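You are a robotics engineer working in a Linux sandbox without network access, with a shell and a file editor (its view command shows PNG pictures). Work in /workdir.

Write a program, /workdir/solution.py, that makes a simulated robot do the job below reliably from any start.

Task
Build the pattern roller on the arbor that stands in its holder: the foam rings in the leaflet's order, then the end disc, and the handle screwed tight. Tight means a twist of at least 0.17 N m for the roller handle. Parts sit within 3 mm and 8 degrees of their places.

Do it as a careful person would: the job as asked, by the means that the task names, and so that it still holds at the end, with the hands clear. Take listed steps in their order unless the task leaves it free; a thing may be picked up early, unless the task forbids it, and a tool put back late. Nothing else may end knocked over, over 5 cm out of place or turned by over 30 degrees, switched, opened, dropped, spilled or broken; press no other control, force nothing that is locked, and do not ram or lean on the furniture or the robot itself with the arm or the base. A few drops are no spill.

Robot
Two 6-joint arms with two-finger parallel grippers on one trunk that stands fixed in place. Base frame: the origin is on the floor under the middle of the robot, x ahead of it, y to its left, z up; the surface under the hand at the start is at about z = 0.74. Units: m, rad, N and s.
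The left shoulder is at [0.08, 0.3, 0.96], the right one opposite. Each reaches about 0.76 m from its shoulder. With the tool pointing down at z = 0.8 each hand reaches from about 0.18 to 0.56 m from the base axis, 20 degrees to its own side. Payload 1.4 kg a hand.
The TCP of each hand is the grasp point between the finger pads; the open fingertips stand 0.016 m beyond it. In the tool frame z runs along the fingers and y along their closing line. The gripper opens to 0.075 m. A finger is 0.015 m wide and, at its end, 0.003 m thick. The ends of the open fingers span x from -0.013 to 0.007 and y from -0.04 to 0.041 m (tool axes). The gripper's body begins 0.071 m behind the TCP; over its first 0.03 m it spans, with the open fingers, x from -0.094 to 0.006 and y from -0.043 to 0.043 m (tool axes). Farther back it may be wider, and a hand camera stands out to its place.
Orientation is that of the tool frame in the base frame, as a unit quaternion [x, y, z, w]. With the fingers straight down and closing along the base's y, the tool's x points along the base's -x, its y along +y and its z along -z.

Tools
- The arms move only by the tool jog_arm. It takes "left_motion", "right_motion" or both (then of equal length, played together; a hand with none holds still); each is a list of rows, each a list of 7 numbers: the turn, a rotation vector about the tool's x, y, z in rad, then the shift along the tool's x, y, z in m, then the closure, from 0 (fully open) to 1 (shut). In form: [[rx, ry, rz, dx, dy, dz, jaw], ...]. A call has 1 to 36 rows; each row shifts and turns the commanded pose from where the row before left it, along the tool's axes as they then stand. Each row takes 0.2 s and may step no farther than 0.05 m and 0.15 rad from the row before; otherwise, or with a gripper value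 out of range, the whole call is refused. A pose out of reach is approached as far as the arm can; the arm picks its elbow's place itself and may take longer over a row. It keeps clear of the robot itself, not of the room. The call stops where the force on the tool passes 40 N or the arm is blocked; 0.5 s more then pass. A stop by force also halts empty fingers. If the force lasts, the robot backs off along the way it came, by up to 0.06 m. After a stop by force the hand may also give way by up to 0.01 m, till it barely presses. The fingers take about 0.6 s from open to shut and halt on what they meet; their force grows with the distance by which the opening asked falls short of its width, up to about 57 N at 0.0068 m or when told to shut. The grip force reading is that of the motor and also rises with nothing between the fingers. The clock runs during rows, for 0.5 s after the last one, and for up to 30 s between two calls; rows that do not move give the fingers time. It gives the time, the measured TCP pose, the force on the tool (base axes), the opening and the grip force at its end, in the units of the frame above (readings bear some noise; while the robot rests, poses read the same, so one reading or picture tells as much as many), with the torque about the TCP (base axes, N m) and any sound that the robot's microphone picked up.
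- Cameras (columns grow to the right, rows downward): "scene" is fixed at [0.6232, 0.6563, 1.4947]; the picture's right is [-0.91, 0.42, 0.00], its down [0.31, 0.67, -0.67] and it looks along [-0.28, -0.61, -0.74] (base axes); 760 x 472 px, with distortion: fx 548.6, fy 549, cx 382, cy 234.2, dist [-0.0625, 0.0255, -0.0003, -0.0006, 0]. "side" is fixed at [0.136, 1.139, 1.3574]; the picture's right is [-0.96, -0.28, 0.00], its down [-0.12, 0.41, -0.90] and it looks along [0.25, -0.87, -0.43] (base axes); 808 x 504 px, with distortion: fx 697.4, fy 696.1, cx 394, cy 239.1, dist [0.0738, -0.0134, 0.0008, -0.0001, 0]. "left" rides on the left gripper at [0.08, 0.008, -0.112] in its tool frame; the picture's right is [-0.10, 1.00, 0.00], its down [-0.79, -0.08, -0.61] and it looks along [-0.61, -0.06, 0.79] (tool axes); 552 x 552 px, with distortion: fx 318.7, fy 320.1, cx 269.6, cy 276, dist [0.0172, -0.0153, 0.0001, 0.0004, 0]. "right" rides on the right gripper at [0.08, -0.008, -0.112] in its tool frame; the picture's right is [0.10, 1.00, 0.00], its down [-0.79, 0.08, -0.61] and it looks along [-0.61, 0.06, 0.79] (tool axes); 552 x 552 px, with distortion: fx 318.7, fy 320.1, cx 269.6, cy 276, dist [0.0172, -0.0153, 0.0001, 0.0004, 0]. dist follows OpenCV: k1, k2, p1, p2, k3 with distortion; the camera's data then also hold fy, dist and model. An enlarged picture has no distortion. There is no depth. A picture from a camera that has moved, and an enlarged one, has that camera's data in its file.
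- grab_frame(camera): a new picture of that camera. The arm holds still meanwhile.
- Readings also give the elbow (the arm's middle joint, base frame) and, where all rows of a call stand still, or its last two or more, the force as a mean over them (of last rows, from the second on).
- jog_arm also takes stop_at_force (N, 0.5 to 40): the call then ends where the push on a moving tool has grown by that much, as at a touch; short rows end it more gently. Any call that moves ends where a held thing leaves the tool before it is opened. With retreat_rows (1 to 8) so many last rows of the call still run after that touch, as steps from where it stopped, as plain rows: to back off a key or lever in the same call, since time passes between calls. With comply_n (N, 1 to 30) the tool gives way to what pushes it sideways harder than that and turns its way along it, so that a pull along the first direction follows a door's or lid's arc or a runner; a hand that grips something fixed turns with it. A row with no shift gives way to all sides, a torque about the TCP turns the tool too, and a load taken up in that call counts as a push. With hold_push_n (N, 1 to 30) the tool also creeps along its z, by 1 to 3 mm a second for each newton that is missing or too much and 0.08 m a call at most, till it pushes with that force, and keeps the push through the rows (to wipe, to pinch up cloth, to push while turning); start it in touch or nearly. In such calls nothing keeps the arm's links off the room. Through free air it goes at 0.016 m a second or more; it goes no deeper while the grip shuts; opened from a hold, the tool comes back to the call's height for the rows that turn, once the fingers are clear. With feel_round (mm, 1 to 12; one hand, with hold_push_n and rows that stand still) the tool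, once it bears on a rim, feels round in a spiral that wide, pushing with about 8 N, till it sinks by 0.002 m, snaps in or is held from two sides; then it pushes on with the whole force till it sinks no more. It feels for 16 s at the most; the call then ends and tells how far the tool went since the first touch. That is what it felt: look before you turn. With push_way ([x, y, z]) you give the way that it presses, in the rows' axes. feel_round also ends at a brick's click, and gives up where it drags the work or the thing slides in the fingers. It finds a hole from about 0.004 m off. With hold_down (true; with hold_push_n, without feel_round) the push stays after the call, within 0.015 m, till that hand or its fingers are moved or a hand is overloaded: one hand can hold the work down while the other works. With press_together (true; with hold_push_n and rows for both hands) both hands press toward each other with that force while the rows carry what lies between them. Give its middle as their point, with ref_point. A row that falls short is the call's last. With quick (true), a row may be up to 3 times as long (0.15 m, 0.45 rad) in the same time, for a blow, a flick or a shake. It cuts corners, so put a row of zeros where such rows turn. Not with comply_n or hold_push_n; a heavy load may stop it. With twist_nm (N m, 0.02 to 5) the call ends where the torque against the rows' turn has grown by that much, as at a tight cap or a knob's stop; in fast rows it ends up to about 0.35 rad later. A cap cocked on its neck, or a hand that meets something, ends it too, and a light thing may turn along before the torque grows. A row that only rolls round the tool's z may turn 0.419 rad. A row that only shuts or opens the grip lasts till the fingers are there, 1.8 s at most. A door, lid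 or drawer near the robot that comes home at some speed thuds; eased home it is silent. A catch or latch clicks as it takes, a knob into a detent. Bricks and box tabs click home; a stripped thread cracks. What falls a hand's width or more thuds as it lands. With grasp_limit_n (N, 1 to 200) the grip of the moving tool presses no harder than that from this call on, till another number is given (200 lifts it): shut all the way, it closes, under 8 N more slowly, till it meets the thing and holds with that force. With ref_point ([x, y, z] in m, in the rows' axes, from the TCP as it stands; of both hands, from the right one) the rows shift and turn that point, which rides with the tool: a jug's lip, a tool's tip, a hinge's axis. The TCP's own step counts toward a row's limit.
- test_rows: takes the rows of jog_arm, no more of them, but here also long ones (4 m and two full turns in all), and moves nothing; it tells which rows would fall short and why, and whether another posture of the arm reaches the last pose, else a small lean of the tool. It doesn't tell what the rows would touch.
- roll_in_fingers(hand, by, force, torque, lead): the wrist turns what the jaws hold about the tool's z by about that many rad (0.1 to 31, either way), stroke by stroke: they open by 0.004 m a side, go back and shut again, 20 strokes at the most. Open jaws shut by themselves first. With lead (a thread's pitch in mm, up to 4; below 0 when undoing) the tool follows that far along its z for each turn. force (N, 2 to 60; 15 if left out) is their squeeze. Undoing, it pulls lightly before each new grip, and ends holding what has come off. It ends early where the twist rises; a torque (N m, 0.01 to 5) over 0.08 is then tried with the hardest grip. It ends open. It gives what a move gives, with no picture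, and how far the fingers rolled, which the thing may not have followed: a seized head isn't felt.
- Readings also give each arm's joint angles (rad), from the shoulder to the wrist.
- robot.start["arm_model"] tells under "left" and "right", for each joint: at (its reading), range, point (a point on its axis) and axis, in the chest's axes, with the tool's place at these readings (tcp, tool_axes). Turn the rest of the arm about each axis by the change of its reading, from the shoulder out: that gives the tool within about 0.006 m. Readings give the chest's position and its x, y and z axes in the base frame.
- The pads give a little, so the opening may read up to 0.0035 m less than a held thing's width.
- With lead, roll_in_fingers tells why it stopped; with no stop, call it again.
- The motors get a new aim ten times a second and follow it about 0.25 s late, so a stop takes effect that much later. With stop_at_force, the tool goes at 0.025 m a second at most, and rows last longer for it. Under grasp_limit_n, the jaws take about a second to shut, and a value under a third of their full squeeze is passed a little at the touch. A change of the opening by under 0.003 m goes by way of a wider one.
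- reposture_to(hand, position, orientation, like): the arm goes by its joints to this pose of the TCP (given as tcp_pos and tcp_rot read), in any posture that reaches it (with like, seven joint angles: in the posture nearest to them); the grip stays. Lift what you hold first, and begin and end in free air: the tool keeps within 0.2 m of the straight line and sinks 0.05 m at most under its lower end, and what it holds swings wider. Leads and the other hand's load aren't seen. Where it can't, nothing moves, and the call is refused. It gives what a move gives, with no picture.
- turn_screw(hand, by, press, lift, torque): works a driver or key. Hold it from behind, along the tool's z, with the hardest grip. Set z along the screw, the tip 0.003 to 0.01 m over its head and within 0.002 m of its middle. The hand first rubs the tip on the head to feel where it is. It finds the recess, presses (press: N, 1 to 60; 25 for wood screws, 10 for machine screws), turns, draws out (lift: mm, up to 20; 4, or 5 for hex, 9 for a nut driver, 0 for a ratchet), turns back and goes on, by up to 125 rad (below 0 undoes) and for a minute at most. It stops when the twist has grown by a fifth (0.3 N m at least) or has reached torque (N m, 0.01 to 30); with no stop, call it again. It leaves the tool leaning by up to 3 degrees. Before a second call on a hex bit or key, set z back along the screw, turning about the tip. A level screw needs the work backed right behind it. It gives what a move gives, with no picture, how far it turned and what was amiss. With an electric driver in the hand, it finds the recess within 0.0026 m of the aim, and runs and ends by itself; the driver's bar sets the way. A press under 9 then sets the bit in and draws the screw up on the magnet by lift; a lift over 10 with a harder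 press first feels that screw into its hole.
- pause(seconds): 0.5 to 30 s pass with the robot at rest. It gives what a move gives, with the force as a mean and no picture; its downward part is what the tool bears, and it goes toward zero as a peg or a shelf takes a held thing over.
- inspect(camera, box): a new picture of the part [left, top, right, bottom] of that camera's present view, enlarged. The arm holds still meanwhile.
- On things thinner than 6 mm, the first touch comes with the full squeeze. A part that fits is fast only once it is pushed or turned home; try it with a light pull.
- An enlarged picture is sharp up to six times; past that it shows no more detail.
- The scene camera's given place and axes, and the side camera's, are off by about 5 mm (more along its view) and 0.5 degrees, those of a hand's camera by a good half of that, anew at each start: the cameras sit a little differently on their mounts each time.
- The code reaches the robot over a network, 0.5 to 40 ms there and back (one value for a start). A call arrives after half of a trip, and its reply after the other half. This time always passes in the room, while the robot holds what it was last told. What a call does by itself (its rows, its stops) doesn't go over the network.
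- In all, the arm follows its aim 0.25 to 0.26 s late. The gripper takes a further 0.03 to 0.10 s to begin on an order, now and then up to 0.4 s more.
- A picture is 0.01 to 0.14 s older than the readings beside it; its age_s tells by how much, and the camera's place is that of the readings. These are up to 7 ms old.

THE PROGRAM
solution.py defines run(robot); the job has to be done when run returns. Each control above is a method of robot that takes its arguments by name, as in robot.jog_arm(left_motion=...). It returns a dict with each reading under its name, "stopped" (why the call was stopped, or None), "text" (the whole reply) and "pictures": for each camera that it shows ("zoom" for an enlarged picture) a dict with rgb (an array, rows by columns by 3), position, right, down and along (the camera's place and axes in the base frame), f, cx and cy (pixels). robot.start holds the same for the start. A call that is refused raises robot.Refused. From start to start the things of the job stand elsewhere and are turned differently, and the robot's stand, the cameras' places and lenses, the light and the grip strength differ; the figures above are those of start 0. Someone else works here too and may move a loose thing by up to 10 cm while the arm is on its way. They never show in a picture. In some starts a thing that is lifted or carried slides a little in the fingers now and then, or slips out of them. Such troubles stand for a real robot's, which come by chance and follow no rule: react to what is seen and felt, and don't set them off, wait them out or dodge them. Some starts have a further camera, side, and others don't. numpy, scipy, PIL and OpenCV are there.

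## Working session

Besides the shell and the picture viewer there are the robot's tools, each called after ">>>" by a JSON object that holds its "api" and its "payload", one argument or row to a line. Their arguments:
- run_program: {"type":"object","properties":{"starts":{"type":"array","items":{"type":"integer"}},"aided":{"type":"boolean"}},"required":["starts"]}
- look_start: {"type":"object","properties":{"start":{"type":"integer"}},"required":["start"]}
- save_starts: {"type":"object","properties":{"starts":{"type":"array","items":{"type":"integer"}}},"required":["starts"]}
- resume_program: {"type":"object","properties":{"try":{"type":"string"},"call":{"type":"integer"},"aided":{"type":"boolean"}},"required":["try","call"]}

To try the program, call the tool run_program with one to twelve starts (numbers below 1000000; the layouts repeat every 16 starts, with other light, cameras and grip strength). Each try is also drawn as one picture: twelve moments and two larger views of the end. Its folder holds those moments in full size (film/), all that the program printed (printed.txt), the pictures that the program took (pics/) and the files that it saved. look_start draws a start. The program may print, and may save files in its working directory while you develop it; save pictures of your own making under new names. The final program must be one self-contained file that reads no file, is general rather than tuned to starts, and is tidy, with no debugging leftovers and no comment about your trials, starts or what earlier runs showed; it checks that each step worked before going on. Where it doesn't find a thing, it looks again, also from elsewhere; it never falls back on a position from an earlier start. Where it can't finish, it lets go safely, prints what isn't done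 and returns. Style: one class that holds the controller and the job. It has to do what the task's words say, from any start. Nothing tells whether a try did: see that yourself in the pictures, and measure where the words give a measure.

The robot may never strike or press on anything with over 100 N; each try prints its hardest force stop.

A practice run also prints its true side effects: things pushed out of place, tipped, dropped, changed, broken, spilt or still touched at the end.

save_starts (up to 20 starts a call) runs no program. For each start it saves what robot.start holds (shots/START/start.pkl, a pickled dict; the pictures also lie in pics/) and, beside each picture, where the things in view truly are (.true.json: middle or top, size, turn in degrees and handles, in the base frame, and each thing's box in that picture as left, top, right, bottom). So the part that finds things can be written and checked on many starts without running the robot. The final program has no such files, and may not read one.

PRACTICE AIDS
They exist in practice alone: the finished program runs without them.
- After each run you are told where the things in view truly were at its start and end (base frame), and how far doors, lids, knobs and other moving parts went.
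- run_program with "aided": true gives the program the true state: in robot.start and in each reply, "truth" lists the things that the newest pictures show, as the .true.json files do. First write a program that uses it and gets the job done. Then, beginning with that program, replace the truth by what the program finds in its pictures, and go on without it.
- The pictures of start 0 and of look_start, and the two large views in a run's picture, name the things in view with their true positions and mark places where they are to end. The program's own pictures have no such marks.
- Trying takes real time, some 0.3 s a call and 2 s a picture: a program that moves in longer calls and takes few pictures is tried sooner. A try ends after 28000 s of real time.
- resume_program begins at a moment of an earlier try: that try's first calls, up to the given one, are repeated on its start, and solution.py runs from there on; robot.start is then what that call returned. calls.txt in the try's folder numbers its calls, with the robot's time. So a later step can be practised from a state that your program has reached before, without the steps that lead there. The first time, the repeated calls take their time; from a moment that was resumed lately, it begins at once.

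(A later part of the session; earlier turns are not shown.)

```bash
cd /workdir && cat src/c_see.py
```

```text
    # ----- seeing -----

    @staticmethod
    def lens(picture):
        axes = np.array([picture["right"], picture["down"], picture["along"]], float).T
        return Record(pose=frame(picture["position"], Rotation.from_matrix(axes).as_matrix()), f=picture["f"],
                      centre=np.array([picture["cx"], picture["cy"]]) - 0.5,
                      size=np.array(picture["rgb"].shape[1::-1]))

    @staticmethod
    def project(lens, points):
        return lens.f * points[..., :2] / np.maximum(points[..., 2:], 0.005) + lens.centre

    def develop(self, camera, picture):
        """A view: the picture without distortion, with its camera's data."""
        view = self.lens(picture)
        view.camera, view.rgb, view.cache = camera, np.ascontiguousarray(picture["rgb"]), {}
        if picture.get("dist") is not None:
            ideal = np.array([[view.f, 0, view.centre[0]], [0, view.f, view.centre[1]], [0, 0, 1]])
            real = ideal + np.diag([0, picture["fy"] - view.f, 0])
            maps = cv2.initUndistortRectifyMap(real, np.array(picture["dist"], float), None, ideal,
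                                               view.size.tolist(), cv2.CV_32FC1)
            view.rgb = cv2.remap(view.rgb, *maps, cv2.INTER_CUBIC, borderMode=cv2.BORDER_REPLICATE)
        if camera in HANDS:
            arm = self.arms[camera]
            tool, slope = self.forward(camera, arm.q)
            arm.q = arm.q + solve(slope.T @ slope + 1e-5 * np.eye(6), slope.T @ difference(view.pose @ inv(arm.mount), tool))
        return view

    def look(self, camera, points=None, margin=0.03):
        """A new view, enlarged round the points if any are given."""
        lens = self.lenses[camera]
        if points is not None:
            local = carry(inv(self.eye(camera)), np.atleast_2d(points))
            pixels, reach = self.project(lens, local), margin * lens.f / np.maximum(local[:, 2:], 0.05)
            low, high = (pixels - reach).min(0), (pixels + reach).max(0)
            size = lens.size * max(1 / 6, *((high - low) / lens.size))
            if size[0] < 0.9 * lens.size[0]:
                low = np.clip((low + high - size) / 2, 0, lens.size - size)
                reply = self.robot.inspect(camera=camera, box=[int(round(v)) for v in np.r_[low, low + size]])
                return self.develop(camera, reply["pictures"]["zoom"])
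        return self.develop(camera, self.robot.grab_frame(camera=camera)["pictures"][camera])

    @staticmethod
    def colour(view, kind):
        """How much each pixel looks like this kind of thing, from 0 to 1."""
        if "hsv" not in view.cache:
            smooth = cv2.GaussianBlur(view.rgb.astype(np.float32), (0, 0), 1.2)
            small = cv2.resize(view.rgb, None, fx=0.125, fy=0.125, interpolation=cv2.INTER_AREA)
            around = cv2.resize(cv2.medianBlur(small, 25).astype(np.float32), view.size.tolist())
            view.cache["hsv"] = cv2.cvtColor(smooth / 255, cv2.COLOR_RGB2HSV)
            view.cache["contrast"] = np.log((smooth + 4) / (around + 4))
        if kind not in view.cache:
            hue, saturation, value = cv2.split(view.cache["hsv"])
            red, green, blue = cv2.split(view.cache["contrast"])
            if kind in HUES:
                middle, width, least = HUES[kind]
                tests = [(width - abs(wrap(hue - middle, 360))) / 5, (saturation - least) / 0.08, (value - 0.05) / 0.04]
            elif kind == "holder":
                tests = [(-green - 0.35) / 0.3, (red - green - 0.03) / 0.08, (28 - abs(wrap(hue - 12, 360))) / 5]
            else:
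                tests = [(red - blue - 0.06) / 0.1, (red - green - 0.01) / 0.04, (15 - abs(hue - 29)) / 4, (green + 1.3) / 0.3]
            view.cache[kind] = np.clip(np.min(tests, 0), 0, 1)
        return view.cache[kind]

    @staticmethod
    def slopes(view, level):
        """The colour gradients of the view, shrunk 2 ** level times, and the least that counts as an edge."""
        if level not in view.cache:
            image = np.sqrt(view.rgb.astype(np.float32) + 10)
            for _ in range(level):
                image = cv2.pyrDown(image)
            image = cv2.GaussianBlur(image, (0, 0), 0.3 if level else 0.7)
            across, down = cv2.Scharr(image, -1, 1, 0) / 32, cv2.Scharr(image, -1, 0, 1) / 32
            grain = np.median(np.sqrt((across[::3, ::3] ** 2 + down[::3, ::3] ** 2).sum(2)))
            view.cache[level] = across, down, float(np.clip(2 * grain, 0.04, 0.14))
        return view.cache[level]

    @staticmethod
    def edge_strength(across, down, normal_x, normal_y):
        along_normal = norm(across * normal_x + down * normal_y, axis=-1)
        return np.maximum(along_normal - 1.5 * norm(down * normal_x - across * normal_y, axis=-1), 0), along_normal

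    def edge_maps(self, view, level):
        """For twelve directions, how near each pixel is to an edge of that direction."""
        if ("edges", level) not in view.cache:
            across, down, least = self.slopes(view, level)
            maps = []
            for angle in np.arange(12, dtype=np.float32) * np.float32(np.pi / 12):
                strength = self.edge_strength(across, down, np.cos(angle), np.sin(angle))[0]
                maps.append(cv2.GaussianBlur(strength / (strength + 2 * least), (0, 0), 0.7))
            view.cache["edges", level] = np.pad(maps, ((0, 0), (1, 1), (1, 1)))
        return view.cache["edges", level]

    def screens(self, camera, name):
        """All else that may hide a thing from the camera, in the camera's frame."""
        back = inv(self.eye(camera))
        solids = [(back @ self.pose(other), self.things[other].shape, -0.0005) for other in self.known() if other != name]
        balls = np.vstack([np.c_[carry(back, self.body(hand, arm.q)), arm.body[:, 4]] for hand, arm in self.arms.items()])
        return solids, balls[norm(balls[:, :3], axis=1) > balls[:, 3] + 0.01]

    @staticmethod
    def hidden(points, solids, balls):
        """Which points, given in the camera's frame, lie behind one of the solids or balls."""
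        def crossed(middles, radii):
            along = np.clip(unit(points) @ middles.T, 0, norm(points, axis=1, keepdims=True))
            return (middles ** 2).sum(1) - 2 * along * (unit(points) @ middles.T) + along ** 2 < radii ** 2

        result = crossed(balls[:, :3], balls[:, 3]).any(1)
        if solids:
            bounds = np.vstack([np.c_[carry(pose, model.balls[:, :3]), model.balls[:, 3]] for pose, model, _ in solids])
            pieces = [(pose, planes, shrink) for pose, model, shrink in solids for planes in model.planes]
            for pose, planes, shrink in itertools.compress(pieces, crossed(bounds[:, :3], bounds[:, 3]).any(0)):
                normals = planes[:, :3] @ pose[:3, :3].T
                at_camera, rise = planes[:, 3] + shrink - normals @ pose[:3, 3], points @ normals.T
                share = -at_camera / np.where(abs(rise) < 1e-12, 1e-12, rise)
                result |= np.where(rise < 0, share, 0).max(1) < np.minimum(np.where(rise < 0, 1, share).min(1), 1)
        return result

    def outline(self, view, model, pose, screens, count):
        """Samples of a model's visible edges: pixels, normals, and pixel motion per change of the pose."""
        sight = -pose[:3, 3] @ pose[:3, :3] - model.edges[:, :3]
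        face_a, face_b = model.edges[:, 6:9], model.edges[:, 9:]
        front_a, front_b = (face_a * sight).sum(1) > 0, (face_b * sight).sum(1) > 0
        rows = model.edges[(front_a ^ front_b) | (front_a & ((face_a * face_b).sum(1) < 0.8))]
        points = carry(pose, rows[:, :3])
        pixels = self.project(view, points)
        chosen = np.flatnonzero(((pixels > 3) & (pixels < view.size - 4)).all(1))
        chosen = chosen[~self.hidden(points[chosen], screens[0] + [(pose, model, 0.0001)], screens[1])]
        share = len(chosen) / max(len(rows), 1)
        chosen = chosen[np.linspace(0, len(chosen) - 1, min(count, len(chosen))).astype(int)]
        points, pixels = points[chosen], pixels[chosen]
        by_shift = view.f / points[:, 2, None, None] * (np.eye(2, 3) - points[:, :2, None] / points[:, 2, None, None] * UP)
        motion = np.concatenate([np.cross((points - pose[:3, 3])[:, None], by_shift), by_shift], 2)
        along = unit((by_shift @ (rows[chosen, 3:6] @ pose[:3, :3].T)[..., None])[..., 0])
        return Record(pixels=pixels, normals=along[:, ::-1] * [1, -1], motion=motion, share=share)

    def core_pixels(self, view, model, pose, screens):
        points = carry(pose, model.core)
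        pixels = self.project(view, points)
        return pixels[((pixels > 0) & (pixels < view.size - 1)).all(1) & ~self.hidden(points, *screens)]

    def edges_near(self, view, line, level, reach):
        """The offsets along each sample's normal at which edges lie, and how clear they are."""
        across, down, least = self.slopes(view, level)
        steps = np.arange(-reach - 1, reach + 2)
        grid = (line.pixels[:, None] / 2 ** level + steps[:, None] * line.normals[:, None]).astype(np.float32)
        strength, size = self.edge_strength(*(cv2.remap(image, grid, None, cv2.INTER_CUBIC) for image in (across, down)),
                                            line.normals[:, None, :1], line.normals[:, None, 1:])
        before, here, after, strength = size[:, :-2], size[:, 1:-1], size[:, 2:], strength[:, 1:-1]
        offsets = steps[1:-1] + np.clip(0.5 * (after - before) / np.maximum(2 * here - before - after, 1e-9), -0.5, 0.5)
        clear = ((here > before) & (here >= after)) * strength ** 2 / (strength ** 2 + least ** 2)
        return offsets, clear * np.sqrt(here / (here.max(1, keepdims=True) + 1e-9))

    def guesses(self, view, thing, pose, spread, screens, level):
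        """The few poses within the spread at which the outline matches the picture best."""
        scale, maps = 2 ** level, self.edge_maps(view, level)
        line = self.outline(view, thing.shape, pose, screens, 100)
        drift = line.motion.mean(0)
        roam = drift @ spread @ drift.T + 0.25 * scale ** 2 * np.eye(2)
        by_pixel = spread @ drift.T @ inv(roam)
        values, vectors = np.linalg.eigh(spread - by_pixel @ drift @ spread)
        root = vectors * np.sqrt(np.maximum(values, 0))
        warp = np.einsum("ni,nij->nj", line.normals, line.motion) @ root / np.sqrt(len(line.pixels)) / scale
        _, sizes, ways = np.linalg.svd(warp, full_matrices=False)
        counts = np.minimum((2.4 * sizes[:3]).astype(int), (5, 2, 1))
        reach = np.minimum(3.5 * np.sqrt(np.diag(roam)) / scale, 60).astype(int)
        steps = np.mgrid[-reach[0]:reach[0] + 1, -reach[1]:reach[1] + 1].reshape(2, -1).T
        odd = ((steps @ inv(roam)) * steps).sum(1) * scale ** 2
        found = []
        for mix in itertools.product(*(np.arange(-n, n + 1) * 2.5 / (n + 0.5) for n in counts)):
            trial = nudge(pose, root @ ways[:3].T @ mix)
            line = self.outline(view, thing.shape, trial, screens, 100)
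            if len(line.pixels) < 12:
                continue
            bins = np.round(np.arctan2(line.normals[:, 1], line.normals[:, 0]) * 12 / np.pi).astype(int) % 12
            at = np.clip(np.round(line.pixels / scale).astype(int) + 1 + steps[:, None], 0, np.array(maps.shape[:0:-1]) - 1)
            score = maps[bins, at[..., 1], at[..., 0]].mean(1) - 0.003 * (odd + np.dot(mix, mix))
            core = self.core_pixels(view, thing.shape, trial, screens)
            if len(core):
                at = np.clip(core.astype(int) + scale * steps[:, None], 0, view.size - 1)
                score += (0.2 if thing.kind in HUES else 0.05) * self.colour(view, thing.kind)[at[..., 1], at[..., 0]].mean(1)
            for _ in range(2):
                best = score.argmax()
                found.append((score[best], nudge(trial, by_pixel @ steps[best] * scale)))
                score[norm(steps - steps[best], axis=1) < 2.5] = -1
        found.sort(key=lambda item: -item[0])
        return [trial for score, trial in found[:4] if score > found[0][0] - 0.08]

    def refine(self, view, thing, pose, expected, spread, screens, top):
        """Pulls the outline onto the picture's edges, from coarse to fine."""
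        trust = inv(spread)
        for level in [top, *range(top, -1, -1), 0]:
            line = self.outline(view, thing.shape, pose, screens, 260)
            if len(line.pixels) < 12:
                return None
            offsets, clear = self.edges_near(view, line, level, 3)
            slope = np.einsum("ni,nij->nj", line.normals, line.motion) / 2 ** level
            density = min(1.0, 0.0005 * view.f / pose[2, 3] / 2 ** level) * 2.0
            away, change, rows = difference(pose, expected), np.zeros(6), np.arange(len(slope))
            for width in (2.0, 1.4, 1.0, 0.8, 0.8):
                match = clear * np.exp(-0.5 * ((offsets - (slope @ change)[:, None]) / width) ** 2)
                best = match.argmax(1)
                weighted = slope.T * match[rows, best] * density
                weight, pull = weighted @ slope, weighted @ offsets[rows, best]
                change = solve(weight + trust, pull - trust @ away)
            pose = nudge(pose, change)
        core = self.core_pixels(view, thing.shape, pose, screens).astype(int)
        return Record(pose=pose, weight=weight, pull=pull - weight @ change, match=match.max(1).mean(),
                      odd=(away + change) @ trust @ (away + change), share=line.share,
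                      colour=self.colour(view, thing.kind)[core[:, 1], core[:, 0]].mean() if len(core) else 1.0)

    def fit(self, view, name):
        """The best match of a thing near where it is expected, or None if too little of it is in view."""
        thing = self.things[name]
        pose, slope = self.linearise(lambda x: inv(self.eye(view.camera, x)) @ self.pose(name, x))
        spread = 1.5 * slope @ self.cov @ slope.T + np.diag([0.002] * 3 + [0.0004] * 3) ** 2
        screens = self.screens(view.camera, name)
        if pose[2, 3] < 0.02 or len(self.outline(view, thing.shape, pose, screens, 100).pixels) < 25:
            return None
        distance = norm(carry(pose, thing.shape.balls[:, :3]), axis=1).min()
        level = int(np.clip(round(np.log2(0.0008 * view.f / distance)), 0, 3))
        fits = [self.refine(view, thing, guess, pose, spread, screens, level)
                for guess in self.guesses(view, thing, pose, spread, screens, level)]
        return max(filter(None, fits), key=lambda fit: fit.match - 0.004 * fit.odd, default=None)

    def convincing(self, name, fit):
        kind = self.things[name].kind
        return fit.match > 0.4 and fit.odd < 40 and fit.colour > (0.5 if kind in HUES else 0)

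    def accept(self, view, name, fit):
        floor = np.diag([0.001] * 3 + [0.0001] * 3) ** 2
        soften = inv(np.eye(6) + fit.weight @ floor)
        self.correct(lambda x: inv(self.eye(view.camera, x)) @ self.pose(name, x), fit.pose,
                     soften @ fit.weight, soften @ fit.pull)

    def observe(self, view, name):
        """Updates the filter from a view. True: seen; False: not where it should be; None: out of sight."""
        fit = self.fit(view, name)
        if fit and self.convincing(name, fit):
            self.accept(view, name, fit)
            return True
        return False if fit and fit.share > 0.6 else None

    def from_above(self, view, image, height):
        """An image of the view laid on a level plane, cell by cell of the table's grid."""
        points = carry(inv(self.eye(view.camera)), (GRID + height * UP).reshape(-1, 3))
        pixels = self.project(view, points).reshape(GRID.shape[:2] + (2,))
        return cv2.remap(image, np.clip(pixels, -9, 9999).astype(np.float32), None, cv2.INTER_LINEAR)

    def blobs(self, view, kind, count):
        """The places on the table that show most of this kind's colour."""
        height, size = {"holder": (0.015, 0.025), "handle": (0.03, 0.01), "disc": (0.007, 0.012)}.get(kind, (0.012, 0.014))
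        plan = self.from_above(view, self.colour(view, kind), height)
        score = cv2.GaussianBlur(plan, (0, 0), size / CELL) - cv2.GaussianBlur(plan, (0, 0), 2.2 * size / CELL)
        peaks = (score == cv2.dilate(score, np.ones((9, 9)))) & (score > 0.1)
        return GRID[peaks][np.argsort(-score[peaks])][:count]

    def search(self, view, name):
        """Looks for a thing anywhere on the table."""
        kind, found = self.things[name].kind, []
        self.assume(name, None, None)
        taken = [self.pose(other)[:3, 3] for other in self.known() if self.things[other].parent is None]
        reach = 0.01 if kind == "holder" else 0.005
        yaws = {"holder": np.arange(6) / 6, "disc": [0], "handle": [0, 1 / 6]}.get(kind, np.arange(3) / 6)
        spread = [0.001, 0.001, 0.001 if kind == "disc" else 0.15, reach, reach, 0.0003]
        places = [place for place in self.blobs(view, kind, 40) if all(norm(place - other) > 0.025 for other in taken)
                  and (kind == "holder" or norm(place - self.pose("holder")[:3, 3]) < 0.5)]
        for place, yaw in itertools.product(places[:8], yaws):
            self.assume(name, None, upright(place, yaw * np.pi), spread)
            fit = self.fit(view, name)
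            if fit and fit.share > 0.5 and fit.match > 0.55 and fit.colour > 0.5:
                found.append((fit.match, self.things[name].pose, fit))
        if not found:
            self.assume(name, None, None)
            return False
        _, pose, fit = max(found, key=lambda item: item[0])
        self.assume(name, None, pose, np.multiply(spread, [1, 1, 5, 10, 10, 1]))
        fit.pull = np.zeros(6)
        self.accept(view, name, fit)
        return True
```

```bash
cd /workdir && cat src/d_move.py
```

```text
    # ----- moving -----

    def read(self, reply):
        """Takes in the readings of a reply. The joint angles are sharpened by the tool's place."""
        self.reply = reply
        for hand, arm in self.arms.items():
            q = np.array(reply[hand + "_joint angles"])[JOINTS]
            tool, slope = self.forward(hand, q)
            told = frame(reply[hand + "_tcp_pos"], Rotation.from_quat(reply[hand + "_tcp_rot"]).as_matrix())
            weighted = slope.T * [0.1, 0.1, 0.1, 8, 8, 8]
            q = q + solve(weighted @ slope + np.eye(6), weighted @ difference(told, tool))
            moved = np.maximum(abs(q - arm.q) - 0.001, 0)
            kept, slot = np.exp(-moved / SLACK_TRAVEL - norm(moved)), self.slots[hand + " slack"]
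            self.x[slot] *= kept
            self.cov[slot] *= kept[:, None]
            self.cov[:, slot] *= kept
            self.loosen(hand + " slack", SLACK * np.sqrt(1 - kept ** 2))
            arm.q, arm.width = q, reply[hand + "_gripper_width"]
            self.things[hand + " fingers"].shape = finger_shape(round(arm.width, 3))

    def send(self, hand, aims, jaw=None, **options):
        """Commands the tool through the poses of these joint angles. Gives the reason for a stop, or None."""
        arm = self.arms[hand]
        arm.jaw = arm.jaw if jaw is None else jaw
        aims = self.subdivide(hand, [arm.aim, *aims], 0.047, 0.14)
        for first in range(0, len(aims), 36):
            poses = self.forward(hand, np.vstack([arm.aim, aims[first:first + 36]]))[0]
            rows = np.c_[difference(inv(poses[:-1]) @ poses[1:], np.eye(4)), np.full(len(poses) - 1, arm.jaw)]
            self.read(self.robot.jog_arm(**{hand + "_motion": rows.tolist()}, **options))
            arm.aim = aims[first:first + 36][-1]
            if self.reply["stopped"]:
                arm.aim = arm.q
                return self.reply["stopped"]
        return None

    def lead(self, hand, path):
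        """Aims for a path: each joint is led by as much as its friction holds it back."""
        arm = self.arms[hand]
        lead, last, aims = arm.drag.mean(0), arm.q, []
        for q in path:
            moving = abs(q - last) > 0.001
            lead = np.where(moving, np.where(q > last, *arm.drag), lead)
            last = np.where(moving, q, last)
            aims.append(last + lead)
        return np.clip(aims, *arm.limits.T)

    def subdivide(self, hand, corners, shift, angle):
        """The path through these joint angles in steps no longer than given, without its first point."""
        path = []
        for start, end in zip(corners[:-1], corners[1:]):
            poses = self.forward(hand, np.linspace(start, end, 9))[0]
            steps = difference(poses[1:], poses[:-1])
            count = 8 * max(norm(steps[:, 3:], axis=1).max() / shift, norm(steps[:, :3], axis=1).max() / angle)
            path += list(np.linspace(start, end, int(max(count, abs(end - start).max() / angle / 1.5)) + 2)[1:])

    def travel(self, hand, corners, jaw=None, step=0.035, free=True):
        """Moves along joint angles, eases to rest and slackens. In free air it notes how far each joint trails."""
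        arm = self.arms[hand]
        path = self.subdivide(hand, [arm.q, *corners], step, 0.11)
        before = np.vstack([arm.q, path])[-2]
        ease = [0.45, 0.72, 0.88, 0.96, 1, 1, 1] if abs(path[-1] - before).max() > 0.03 else [0.6, 1, 1, 1]
        path = np.vstack([path[:-1], before + np.outer(ease, path[-1] - before)])
        aims = self.lead(hand, path)
        stop = self.send(hand, np.vstack([aims, path[-1] + arm.drag.mean(0)]), jaw)
        if stop:
            raise RuntimeError(f"the {hand} arm was stopped: {stop}")
        driven = free & (np.sign(DRAG) * (path[-1] - before) > 0.0015)
        stuck = abs(arm.q - before) < 0.001
        arm.drag += driven * np.where(stuck, 0.6, 0.3) * (DRAG * np.clip((aims[-1] - arm.q) / DRAG, 0.1, 3) - arm.drag)

    def misfit(self, hand, pose, play):
        """How far the held part, or else the tool, is from where the tool's pose would put it, in units of the play.

        play: the turn, the level shift and the rise that may remain. Also gives the change per joint angle.
        """
        arm = self.arms[hand]
        part, tool = self.pose(arm.held or hand), self.tool(hand)
        slope = self.forward(hand, arm.q)[1]
        slope[3:] += np.cross(slope[:3].T, part[:3, 3] - tool[:3, 3]).T
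        scale = np.repeat(play, (3, 2, 1))
        return difference(pose @ inv(tool) @ part, part) / scale, slope / scale[:, None]

    def inch(self, hand, pose, play, free=True):
        """One small move toward a pose. Each joint that moves stops a little off, so few are moved."""
        error, slope = self.misfit(hand, pose, play)
        choices = np.array(list(itertools.product((0, 1), repeat=6)))[1:]
        slopes = slope * choices[:, None]
        back = np.swapaxes(slopes, 1, 2)
        steps = solve(back @ slopes + 50 * np.eye(6), back @ error[:, None])[..., 0]
        left = 3 * norm(error - steps @ slope.T, axis=1) ** 2 + choices @ (SCATTER * norm(slope, axis=0)) ** 2
        self.travel(hand, [self.arms[hand].q + steps[left.argmin()]], step=0.006, free=free)

    def straight(self, hand, pose, step=0.02, free=True):
        """Moves the tool to a pose on a straight line."""
        start = self.tool(hand)
        change = difference(pose, start)
        shares = np.linspace(0, 1, int(max(norm(change[3:]) / 0.015, norm(change[:3]) / 0.1)) + 2)[1:]
        q, reached = self.joints_for(hand, nudge(start, np.outer(shares, change)), self.arms[hand].q)
        if not reached[-1]:
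            raise RuntimeError(f"a pose is out of the {hand} arm's reach")
        self.travel(hand, q, step=step, free=free)

    def settle(self, hand, pose, play):
        """Brings the tool to a nearby pose and works off what friction leaves over."""
        if norm(difference(pose, self.tool(hand)) * [0.1, 0.1, 0.1, 1, 1, 1]) > 0.008:
            self.straight(hand, pose)
        for _ in range(8):
            if norm(self.misfit(hand, pose, play)[0]) > 1:
                self.inch(hand, pose, play)

    def rise(self, hand, height):
        """Lifts the tool, as straight up as the arm can."""
        poses = shifted(self.tool(hand), np.outer(np.linspace(0, height, int(height / 0.02) + 2)[1:], UP))
        self.travel(hand, self.joints_for(hand, poses, self.arms[hand].q)[0], step=0.025)

    def grip(self, hand, width, rows=3, **options):
        return self.send(hand, np.tile(self.arms[hand].aim, (rows, 1)), closure(width), **options)

    # ----- planning -----

    def joints_for(self, hand, poses, seed=None):
        """The joint readings that put the tool truly at the poses, and whether they do."""
        arm = self.arms[hand]
        low, high = np.maximum(arm.limits[:, 0] + 0.04, STRETCH), arm.limits[:, 1] - 0.04
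        q = np.broadcast_to([0, 0.6, 1.4, 0.7, 1.57, 0] if seed is None else seed, poses.shape[:-2] + (6,)).copy()
        if seed is None:
            wrist = poses[..., :3, 3] - 0.18 * poses[..., :3, 2] - arm.points[0]
            q[..., 0] = np.arctan2(wrist[..., 1], wrist[..., 0]) * arm.axes[0, 2]
        scale = np.array([0.2, 0.2, 0.2, 1, 1, 1])
        for _ in range(22):
            error = difference(poses, self.tool(hand, q)) * scale
            if abs(error).max() < 2e-5:
                break
            slope = self.forward(hand, q)[1] * scale[:, None]
            back = np.swapaxes(slope, -1, -2)
            step = solve(back @ slope + 2e-5 * np.eye(6), back @ error[..., None])[..., 0]
            q = np.clip(q + step / np.maximum(1, abs(step).max(-1, keepdims=True) / 0.4), low, high)
        return q, abs(error).max(-1) < 2e-4

    def strain(self, hand, q):
        """Grows as a joint nears its end or the arm its full stretch."""
        low, high = self.arms[hand].limits.T
        room = np.minimum(q - np.maximum(low, STRETCH), high - q)
        return (np.maximum(1 - room / [0.2, 0.2, 0.45, 0.2, 0.3, 0.2], 0) ** 2).sum(-1)

    def posts(self, skip):
        """The known things as upright cylinders: x, y, radius and the height of the top."""
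        posts = [[0, 0, 0, 0]]
        for name in self.known():
            thing, pose = self.things[name], self.pose(name)
            if name not in skip and thing.parent not in HANDS:
                for radius, top in POSTS.get(thing.kind, POSTS["ring"]):
                    lean = radius * norm(pose[:2, 2])
                    posts += [[*point[:2], radius, point[2] + lean]
                              for point in carry(pose, np.outer([1] if lean < 0.002 else [0, 0.5, 1], top * UP))]
        return np.array(posts)

    def clearance(self, hand, q, width=None, skip=()):
        """For sets of joint readings: the least gap to what is known, and to table not seen bare."""
        arm, other = self.arms[hand], HANDS[hand == "left"]
        fingers = FINGER_BALLS + [0, (arm.width if width is None else width) / 2, 0, 0]
        carried = np.r_[fingers, fingers * [1, -1, 1, 1]]
        if arm.held:
            radius, top = POSTS.get(self.things[arm.held].kind, POSTS["ring"])[0]
            rim = carry(self.relative(arm.held, hand), lathe(12, (radius - 0.004, 0.004), (radius - 0.004, top - 0.004)))
            carried = np.r_[carried, np.c_[rim, np.full(len(rim), 0.004)]]
        balls = np.concatenate([self.body(hand, q), carry(self.tool(hand, q), carried[:, :3])], -2)
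        radii = np.r_[arm.body[:, 4], carried[:, 3]]
        x, y, z = np.moveaxis(balls, -1, 0)
        gap = norm(np.maximum(abs(balls - PLATFORM[0]) - PLATFORM[1], 0), axis=-1)
        gap[..., :2] = 1
        gap = np.minimum(gap, z - TABLE + 0.1 * ("table" in skip) * (np.arange(len(radii)) >= len(arm.body)))
        for post_x, post_y, radius, top in self.posts(skip):
            beside, above = np.hypot(x - post_x, y - post_y) - radius, z - top
            gap = np.minimum(gap, np.hypot(np.maximum(beside, 0), np.maximum(above, 0)) + np.minimum(np.maximum(beside, above), 0))
        if other not in skip:
            for middle, radius in zip(self.body(other, self.arms[other].q)[::3], self.arms[other].body[::3, 4]):
                gap = np.minimum(gap, norm(balls - middle, axis=-1) - radius - 0.03)
            gap = np.minimum(gap, norm(balls - self.tool(other)[:3, 3], axis=-1) - 0.06)
        cells = np.clip(((balls - GRID[0, 0])[..., :2] / CELL).astype(int), 0, np.array(self.room.shape) - 1)
        unknown = np.hypot(self.room[cells[..., 0], cells[..., 1]], np.maximum(z - TABLE - CLUTTER_HEIGHT, 0))
        return (gap - radii).min(-1), (unknown - radii).min(-1)

    def route(self, hand, goal, width=None):
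        """Joint angles to pass on a clear way to the goal."""
        arm = self.arms[hand]
        ends = np.array([arm.q, goal])
        at_ends = np.array(self.clearance(hand, ends, width))

        def shortfall(corners):
            path = self.subdivide(hand, [arm.q, *corners], 0.012, 0.08)
            from_ends = norm(path[:, None] - ends, axis=-1)
            wanted = np.minimum((at_ends[:, None] - 0.003 + 0.04 * from_ends).min(-1), [[0.035], [0.02]])
            return np.maximum(wanted - self.clearance(hand, path, width), 0).max(1) @ [1, 0.15]

        def raised(q, by):
            return np.clip(q + by * np.array([0, -0.6, 0.3, 0.1, 0, 0]), arm.limits[:, 0] + 0.05, arm.limits[:, 1] - 0.05)

        ways = [[goal]] + [[raised(q, by) for q, by in zip(ends, lifts) if by] + [goal]
                           for lifts in sorted(itertools.product((0, 0.3, 0.7, 1.2, 1.8), repeat=2), key=sum)[1:]]
        ways += [[raised(q + self.random.normal(size=6) * [0.3, 0.1, 0.05, 0.3, 0.3, 0.3], self.random.uniform(0.5, 1.6))
                  for q in ends] + [goal] for _ in range(40)]
        misses = []
        for way in ways:
            misses.append(shortfall(way))
            if misses[-1] == 0:
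                break
        if min(misses) > 0.012:
            raise RuntimeError(f"the {hand} arm has no clear way")
        return ways[int(np.argmin(misses))]

    def go(self, hand, goal, width=None):
        self.travel(hand, self.route(hand, goal, width), None if width is None else closure(width))

    def bearing(self, hand, point):
        """The direction from the arm's foot to a point."""
        away = point - self.arms[hand].points[0]
        return np.arctan2(away[..., 1], away[..., 0])

    def park(self, hand):
        """Folds the arm high and to its own side, where it hides least from the scene camera."""
        arm = self.arms[hand]
        if arm.rest is None:
            outward = np.sign(arm.points[0, 1]) * arm.axes[0, 2]
            choices = [np.array([outward * swing, lean, 1.75 - lean, 1.0, 1.57, 0])
                       for swing in (0.7, 0.3, 1.1, 1.5) for lean in (-0.2, -0.6)]
            middle = self.pose("holder")[:3, 3] if "holder" in self.known() else np.array([0.45, 0, TABLE])
            area = GRID[::8, ::8].reshape(-1, 3)
            back = inv(self.eye("scene"))
            area = carry(back, area[(norm(area - middle, axis=1) < 0.33) & (area[:, 0] > 0.2)])
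            arm.rest = min(choices, key=lambda q: self.hidden(
                area, [], np.c_[carry(back, self.body(hand, q)), arm.body[:, 4] + 0.03]).sum())
        if abs(arm.rest - arm.q).max() > 0.1:
            self.go(hand, arm.rest)

    def vantage(self, hand, target, distance, swing=0.0, slant=0.95):
        """Takes the hand's camera to where it sees the target, from about this far, this side and this high."""
        arm = self.arms[hand]
        wishes = np.array(list(itertools.product((0.8, 1, 1.25, 1.6), (-0.6, -0.3, 0, 0.3, 0.6), (-0.4, -0.2, 0, 0.2, 0.4))))
        heading, slants = self.bearing(hand, target) + swing + wishes[:, 1], slant + wishes[:, 2]
        sight = np.c_[np.cos(heading) * np.cos(slants), np.sin(heading) * np.cos(slants), -np.sin(slants)]
        rotations = attitude(heading, 1.28 - slants)
        q, reached = self.joints_for(hand, frame(target - distance * wishes[:, :1] * sight - rotations @ arm.mount[:3, 3], rotations))
        usable = reached & (np.minimum(*self.clearance(hand, q)) > 0.04)
        if "holder" not in self.known():
            usable &= self.tool(hand, q)[:, 2, 3] > TABLE + STUD_TOP + 0.07
        cost = ((wishes - [1, 0, 0]) ** 2).sum(1) + 0.3 * self.strain(hand, q)
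        if usable.any():
            self.go(hand, q[np.where(usable, cost, np.inf).argmin()])
        return usable.any()
```

```bash
cd /workdir && cat src/e_survey.py src/f_job.py
```

```text
    # ----- finding the parts -----

    def loose(self):
        return [name for name in self.parts if self.things[name].parent is None]

    def missing(self):
        return [name for name in ["holder"] + self.parts if self.things[name].pose is None]

    def chart(self, view):
        """Notes where the view shows bare table, and how far each cell is from any that may be cluttered."""
        plan = self.from_above(view, cv2.GaussianBlur(view.rgb.astype(np.float32), (0, 0), 1.5) + 4, 0)
        red, green, blue = cv2.split(np.log(np.maximum(plan, 1)))
        tones = np.dstack([red - blue, red - green, green])
        near = (norm(GRID - self.pose("holder")[:3, 3], axis=-1) < 0.2) & (green > 1.5)
        if near.sum() > 2000:
            steep = np.hypot(*np.gradient(green)) > 0.07
            bare = (abs(tones - np.median(tones[near], 0)) < [0.1, 0.05, 0.75]).all(-1) & ~steep
            self.bare |= cv2.morphologyEx(bare.astype(np.uint8), cv2.MORPH_OPEN, np.ones((3, 3)))
        for x, y, radius, _ in self.posts(()):
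            self.bare |= np.hypot(GRID[..., 0] - x, GRID[..., 1] - y) < radius + 0.02
        self.room = CELL * cv2.distanceTransform(cv2.morphologyEx(self.bare, cv2.MORPH_CLOSE, np.ones((7, 7))), cv2.DIST_L2, 5)

    def scan(self, view):
        """Checks the known things in a view and looks in it for those that are lost."""
        if "holder" in self.missing():
            if not self.search(view, "holder"):
                return
            self.assume("arbor", "holder", np.eye(4), ARBOR_PLAY)
        if view.camera in HANDS and not self.arms[view.camera].held:
            self.observe(view, view.camera + " fingers")
        seen = {name: self.observe(view, name) for name in ["holder"] + self.loose() if name in self.known()}
        if any(seen.values()):
            for name in self.loose():
                if seen.get(name) is False and not self.observe(view, name):
                    self.assume(name, None, None)
            for name in self.missing():
                self.search(view, name)
            self.chart(view)

    def overview(self, camera="scene"):
        """Scans the parts with a fixed camera."""
        if "holder" in self.missing():
            self.scan(self.look(camera))
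        elif self.missing():
            for corner in carry(self.pose("holder"), lathe(4, (0.15, 0))):
                if self.missing():
                    self.scan(self.look(camera, [corner, self.pose("holder")[:3, 3] * 0.5 + corner * 0.5], 0.15))
        else:
            self.scan(self.look(camera, [self.pose(name)[:3, 3] for name in ["holder"] + self.loose()], 0.06))

    def hunt(self, wanted):
        """Looks from one place after another until the wanted things are found."""
        def done():
            return not set(wanted) & set(self.missing())

        for camera in self.fixed_cameras:
            if not done():
                for hand in HANDS:
                    self.park(hand)
                self.overview(camera)
        for spot in np.r_[[[0, 0, 0]], lathe(6, (0.18, 0)), lathe(8, (0.33, 0))]:
            if done():
                break
            spot = spot + (self.pose("holder")[:3, 3] if "holder" in self.known() else [0.5, 0, TABLE])
            hand = HANDS[int(spot[1] < 0)]
            self.park(HANDS[hand == "left"])
            if self.vantage(hand, spot, 0.3):
                self.scan(self.look(hand))
        return done()

    def survey(self):
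        """Finds all parts, and learns the errors of both arms from their cameras' views of them."""
        pictures = self.robot.start["pictures"]
        for camera in self.fixed_cameras + list(HANDS):
            self.scan(self.develop(camera, pictures[camera]))
        if not self.hunt(["holder"]):
            raise RuntimeError("the arbor in its holder was not found")
        for hand in HANDS:
            self.park(HANDS[hand == "left"])
            for distance, swing, slant in ((0.42, 0.0, 0.9), (0.33, -0.6, 0.8), (0.33, 0.6, 0.65)):
                if self.vantage(hand, self.pose("holder")[:3, 3] + 0.06 * UP, distance, swing, slant):
                    view = self.look(hand)
                    self.scan(view)
                    self.observe(view, "arbor")
        for hand in HANDS:
            self.park(hand)
        self.hunt(self.parts)


    # ----- picking up -----

    def grasp_poses(self, name, headings, tilts):
        """Tool poses that hold an upright part between the fingertips."""
        rotations = attitude(headings, tilts)
        outward = np.stack([np.cos(headings), np.sin(headings), 0 * headings], -1)
        corner = (self.pose(name)[:3, 3] + GRIP_HEIGHT.get(name, 0.003) * UP
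                  - np.asarray(0.006 * (1 - tilts))[..., None] * outward)
        return frame(corner - rotations @ FINGER_CORNER, rotations)

    def costs(self, hand, poses, width, skip, least=0.003):
        """Joint readings for the poses, and how awkward each is once the other arm is out of the way."""
        q, reached = self.joints_for(hand, poses)
        cost = np.full(len(q), np.inf)
        if reached.any():
            gap, unknown = self.clearance(hand, q[reached], width, (*skip, *HANDS))
            cost[reached] = (np.where(gap < least, np.inf, 3 * np.maximum(1 - gap / 0.025, 0) ** 2)
                             + 3 * np.clip(1 - unknown / 0.015, 0, 2) + 2 * self.strain(hand, q[reached]))
        return q, cost

    def main_hand(self):
        return min(HANDS, key=lambda hand: norm(self.pose("holder")[:3, 3] - self.arms[hand].points[0]))

    def plan_pick(self, name):
        """The best hand, heading and tilt to take a part with: straight onto the arbor, or to a better place first."""
        swings, tilts = (np.radians(grid).ravel() for grid in np.meshgrid(np.arange(-100, 101, 5), TILTS, indexing="ij"))
        part, arbor, plans = self.pose(name), self.pose("arbor"), []
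        for hand in sorted(HANDS, key=lambda hand: hand != self.main_hand()):
            headings = self.bearing(hand, part[:3, 3]) + swings
            if name == "handle":
                headings = headings - wrap(headings - yaw_of(part) - np.pi / 2, np.pi / 3)
            grasps = self.grasp_poses(name, headings, tilts)
            taking = np.maximum(*(self.costs(hand, shifted(grasps, lift * UP), OPENING.get(name, 0.068), (name, "table"))[1]
                                  for lift in (0, HOVER))) + 0.15 * swings ** 2 + 2 * (tilts - 0.45) ** 2
            ends = self.bearing(hand, arbor[:3, 3]) + swings
            over = shifted(self.grasp_poses(name, ends, tilts), arbor[:3, 3] - part[:3, 3] + (STUD_TOP + 0.025) * UP)
            giving = self.costs(hand, over, 0.05, self.stack + ["arbor"])[1].reshape(-1, len(TILTS))
            room = 6 if name == "handle" else 2
            giving = np.max([np.roll(giving, by, 0) for by in (-room, 0, room)], 0).ravel()
            giving += 0.3 * swings ** 2 + 10 * np.maximum(tilts - 0.5, 0) ** 2
            if not plans:
                detour = giving.min() + DETOUR * (1 + self.things[name].moves)
            fitting = tilts[:, None] == tilts
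            if name in self.rings:
                fitting &= abs(wrap(ends - yaw_of(arbor) - headings[:, None] + yaw_of(part), np.pi / 2)) < 0.045
            elif name == "handle" and plans:
                fitting[:] = False
            for direct, total in ((True, taking + np.where(fitting, giving, np.inf).min(1)), (False, taking + detour)):
                i = total.argmin()
                plans.append(Record(cost=total[i], name=name, hand=hand, heading=headings[i], tilt=tilts[i], direct=direct))
        return min(plans, key=lambda plan: plan.cost)

    def watch(self, camera, name, margin=0.02):
        """A close view of a part, which updates its pose."""
        return self.observe(self.look(camera, carry(self.pose(name), self.things[name].shape.core), margin), name)

    def check_hold(self, hand, view):
        """Finds the held part in the view, also where it has slid in the fingers."""
        arm = self.arms[hand]
        if arm.width > 0.006:
            for slide in (1, 5, 12):
                self.loosen(arm.held, slide * np.array([0.006, 0.02, 0.006, 0.0007, 0.0001, 0.0007]))
                if self.observe(view, arm.held):
                    return
        raise RuntimeError(f"the {arm.held} is not seen in the {hand} hand")

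    def pick(self, plan):
        """Takes a part from the table. False if it is not where it was, or something has come in the way."""
        name, hand, arm = plan.name, plan.hand, self.arms[plan.hand]

        def grasp(lift):
            return shifted(self.grasp_poses(name, plan.heading, plan.tilt), lift * UP)

        self.park(HANDS[hand == "left"])
        planned = self.pose(name)
        self.go(hand, self.joints_for(hand, grasp(HOVER))[0], OPENING.get(name, 0.068))
        self.scan(self.look(hand))
        if name in self.missing() or (abs(difference(self.pose(name), planned)[2:]) > [0.15, 0.02, 0.02, 0.02]).any():
            return False
        if np.isinf(self.costs(hand, grasp(0)[None], None, (name, "table"), 0)[1][0]):
            return False
        self.straight(hand, grasp(0.02))
        if not self.watch(hand, name):
            self.assume(name, None, None)
            self.rise(hand, HOVER)
            return False
        self.settle(hand, grasp(0), (0.05, 0.0022, 0.0016))
        self.grip(hand, 0, 2, grasp_limit_n=SQUEEZE)
        self.loosen(name, [0.02, 0.02, 0.06, 0.002, 0.002, 0.001])
        self.hand_over(name, hand)
        arm.held = name
        self.rise(hand, HOVER)
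        self.check_hold(hand, self.look(hand, carry(self.pose(name), self.things[name].shape.core), 0.02))
        return True

    def let_go(self, hand, parent):
        arm = self.arms[hand]
        self.hand_over(arm.held, parent)
        self.grip(hand, OPENING.get(arm.held, 0.068))
        arm.held = None

    def set_down(self, hand):
        """Puts the held part on a free spot that the arm nearest to the arbor reaches well."""
        name = self.arms[hand].held
        spots, room = GRID[::6, ::6].reshape(-1, 3), self.room[::6, ::6].ravel()
        for x, y, radius, top in self.posts(()):
            room = np.minimum(room, np.hypot(spots[:, 0] - x, spots[:, 1] - y) - radius - 0.3 * max(top - TABLE - 0.02, 0))
        cost = 8 * np.maximum(1 - room / 0.09, 0) ** 2 + 100 * (room < 0.04) + 300 * np.maximum(0.36 - spots[:, 0], 0) ** 2
        for user in (hand, self.main_hand()):
            cost += 30 * (norm((spots - self.arms[user].points[0])[:, :2], axis=1) - 0.4) ** 2
        best = np.repeat(np.argsort(cost)[:25], 24)
        poses = upright(spots[best], np.arange(len(best)) * np.pi / 12) @ self.relative(hand, name)
        q, above = self.costs(hand, shifted(poses, HOVER * UP), None, ("table",))
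        cost = cost[best] + above + self.costs(hand, poses, OPENING.get(name, 0.068), ("table",))[1] + 0.3 * q[:, 5] ** 2
        if cost.min() > 100:
            raise RuntimeError(f"there is no room to set the {name} down")
        self.go(hand, q[cost.argmin()])
        self.scan(self.look(hand))
        self.settle(hand, shifted(poses[cost.argmin()], 0.008 * UP), (0.04, 0.006, 0.003))
        self.straight(hand, shifted(self.tool(hand), (TABLE - 0.002 - self.pose(name)[2, 3]) * UP), 0.004, False)
        self.let_go(hand, None)
        pose = self.pose(name)
        self.assume(name, None, upright([*pose[:2, 3], TABLE], yaw_of(pose)), [0.001, 0.001, 0.08, 0.004, 0.004, 0.0003])
        self.things[name].moves += 1
        self.rise(hand, HOVER + 0.02)
        if not self.watch(hand, name):
            self.assume(name, None, None)

    def fetch(self, kind):
        """Gets a part of this kind into a hand so that it can go onto the arbor, and tells which hand."""
        for _ in range(8):
            names = [name for name in self.loose() if self.things[name].kind == kind]
            if set(names) <= set(self.missing()) and not self.hunt(names[:1]):
                raise RuntimeError(f"the {names[0]} was not found")
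            plan = min((self.plan_pick(name) for name in names if name in self.known()), key=lambda plan: plan.cost)
            if np.isinf(plan.cost):
                raise RuntimeError(f"the {plan.name} is out of reach")
            if self.pick(plan):
                if plan.direct:
                    return plan.hand
                self.set_down(plan.hand)
        raise RuntimeError(f"no {kind} part could be taken")

    # ----- putting on -----

    def over_arbor(self, hand, height, yaw):
        """The tool's pose that holds the part on the arbor's axis."""
        return self.pose("arbor") @ upright(np.multiply.outer(height, UP), yaw) @ self.relative(hand, self.arms[hand].held)

    def height(self, name):
        return self.relative(name, "arbor")[2, 3]

    def bring(self, hand):
        """Carries the held part over the arbor and tells the yaw at which it will go on."""
        name = self.arms[hand].held
        yaws = np.arange(0, 2 * np.pi, np.pi / 2 if name in self.rings else np.pi / 36)
        q, cost = self.costs(hand, self.over_arbor(hand, STUD_TOP + 0.022, yaws), None, self.stack + ["arbor"])
        i = (cost + 0.3 * q[:, 5] ** 2).argmin()
        if np.isinf(cost[i]):
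            raise RuntimeError(f"the {name} can't reach the arbor as it is held")
        self.go(hand, q[i])
        self.sight(hand, 0.06)
        return yaws[i]

    def sight(self, hand, lowest=SHAFT_TOP - 0.025):
        """Sees the held part, and the arbor down to this height, in one picture."""
        name = self.arms[hand].held
        view = self.look(hand, np.r_[carry(self.pose(name), self.things[name].shape.core),
                                     carry(self.pose("arbor"), np.outer([lowest, STUD_TOP], UP))], 0.012)
        self.check_hold(hand, view)
        if not any([self.observe(view, other) for other in self.stack[-2:] + ["arbor"]]):
            raise RuntimeError("the arbor is not seen under the hand")

    def enter(self, hand, mouth, yaw, play, depth):
        """Lines the held part up just over a step of the arbor and lets it sink over that step."""
        name = self.arms[hand].held
        for _ in range(4):
            for _ in range(5):
                self.settle(hand, self.over_arbor(hand, mouth + 0.004, yaw), play)
                self.sight(hand)
                if norm(self.misfit(hand, self.over_arbor(hand, mouth + 0.004, yaw), play)[0]) < 1.3:
                    break
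            self.inch(hand, shifted(self.tool(hand), (mouth - depth - self.height(name)) * UP), (0.06, play[1], 0.002), False)
            if self.height(name) < mouth - 0.4 * depth:
                return
        raise RuntimeError(f"the {name} does not go onto the arbor")

    def jostled(self):
        """The arbor has play in its holder; after a touch it may stand a little differently."""
        self.assume("arbor", "holder", np.eye(4), ARBOR_PLAY)

    def mount(self, hand):
        """Threads the held ring or disc onto the arbor, guides it down as far as the palm allows and lets it go."""
        name, seat = self.arms[hand].held, FLANGE + RING_HEIGHT * len(self.stack)
        yaw = self.bring(hand)
        if name == "disc":
            self.enter(hand, STUD_TOP, yaw, (0.04, 0.0008, 0.002), 0.007)
        else:
            self.settle(hand, self.over_arbor(hand, STUD_TOP + 0.008, yaw), (0.04, 0.002, 0.005))
            self.enter(hand, SHAFT_TOP, yaw, (0.025, 0.0013, 0.0025), 0.009)
        release = max(seat + 0.003, STUD_TOP - PALM_DEPTH)
        self.straight(hand, shifted(self.tool(hand), (release - self.height(name)) * UP), 0.008, False)
        self.let_go(hand, "arbor")
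        self.stack.append(name)
        self.jostled()
        self.assume(name, "arbor", upright(seat * UP, yaw), [0.004, 0.004, 0.02, 0.0003, 0.0003, 0.0003])
        self.rise(hand, STUD_TOP + 0.02 - release)
        self.watch(hand, name)


def run(robot):
    RollerBuilder(robot).run()
```

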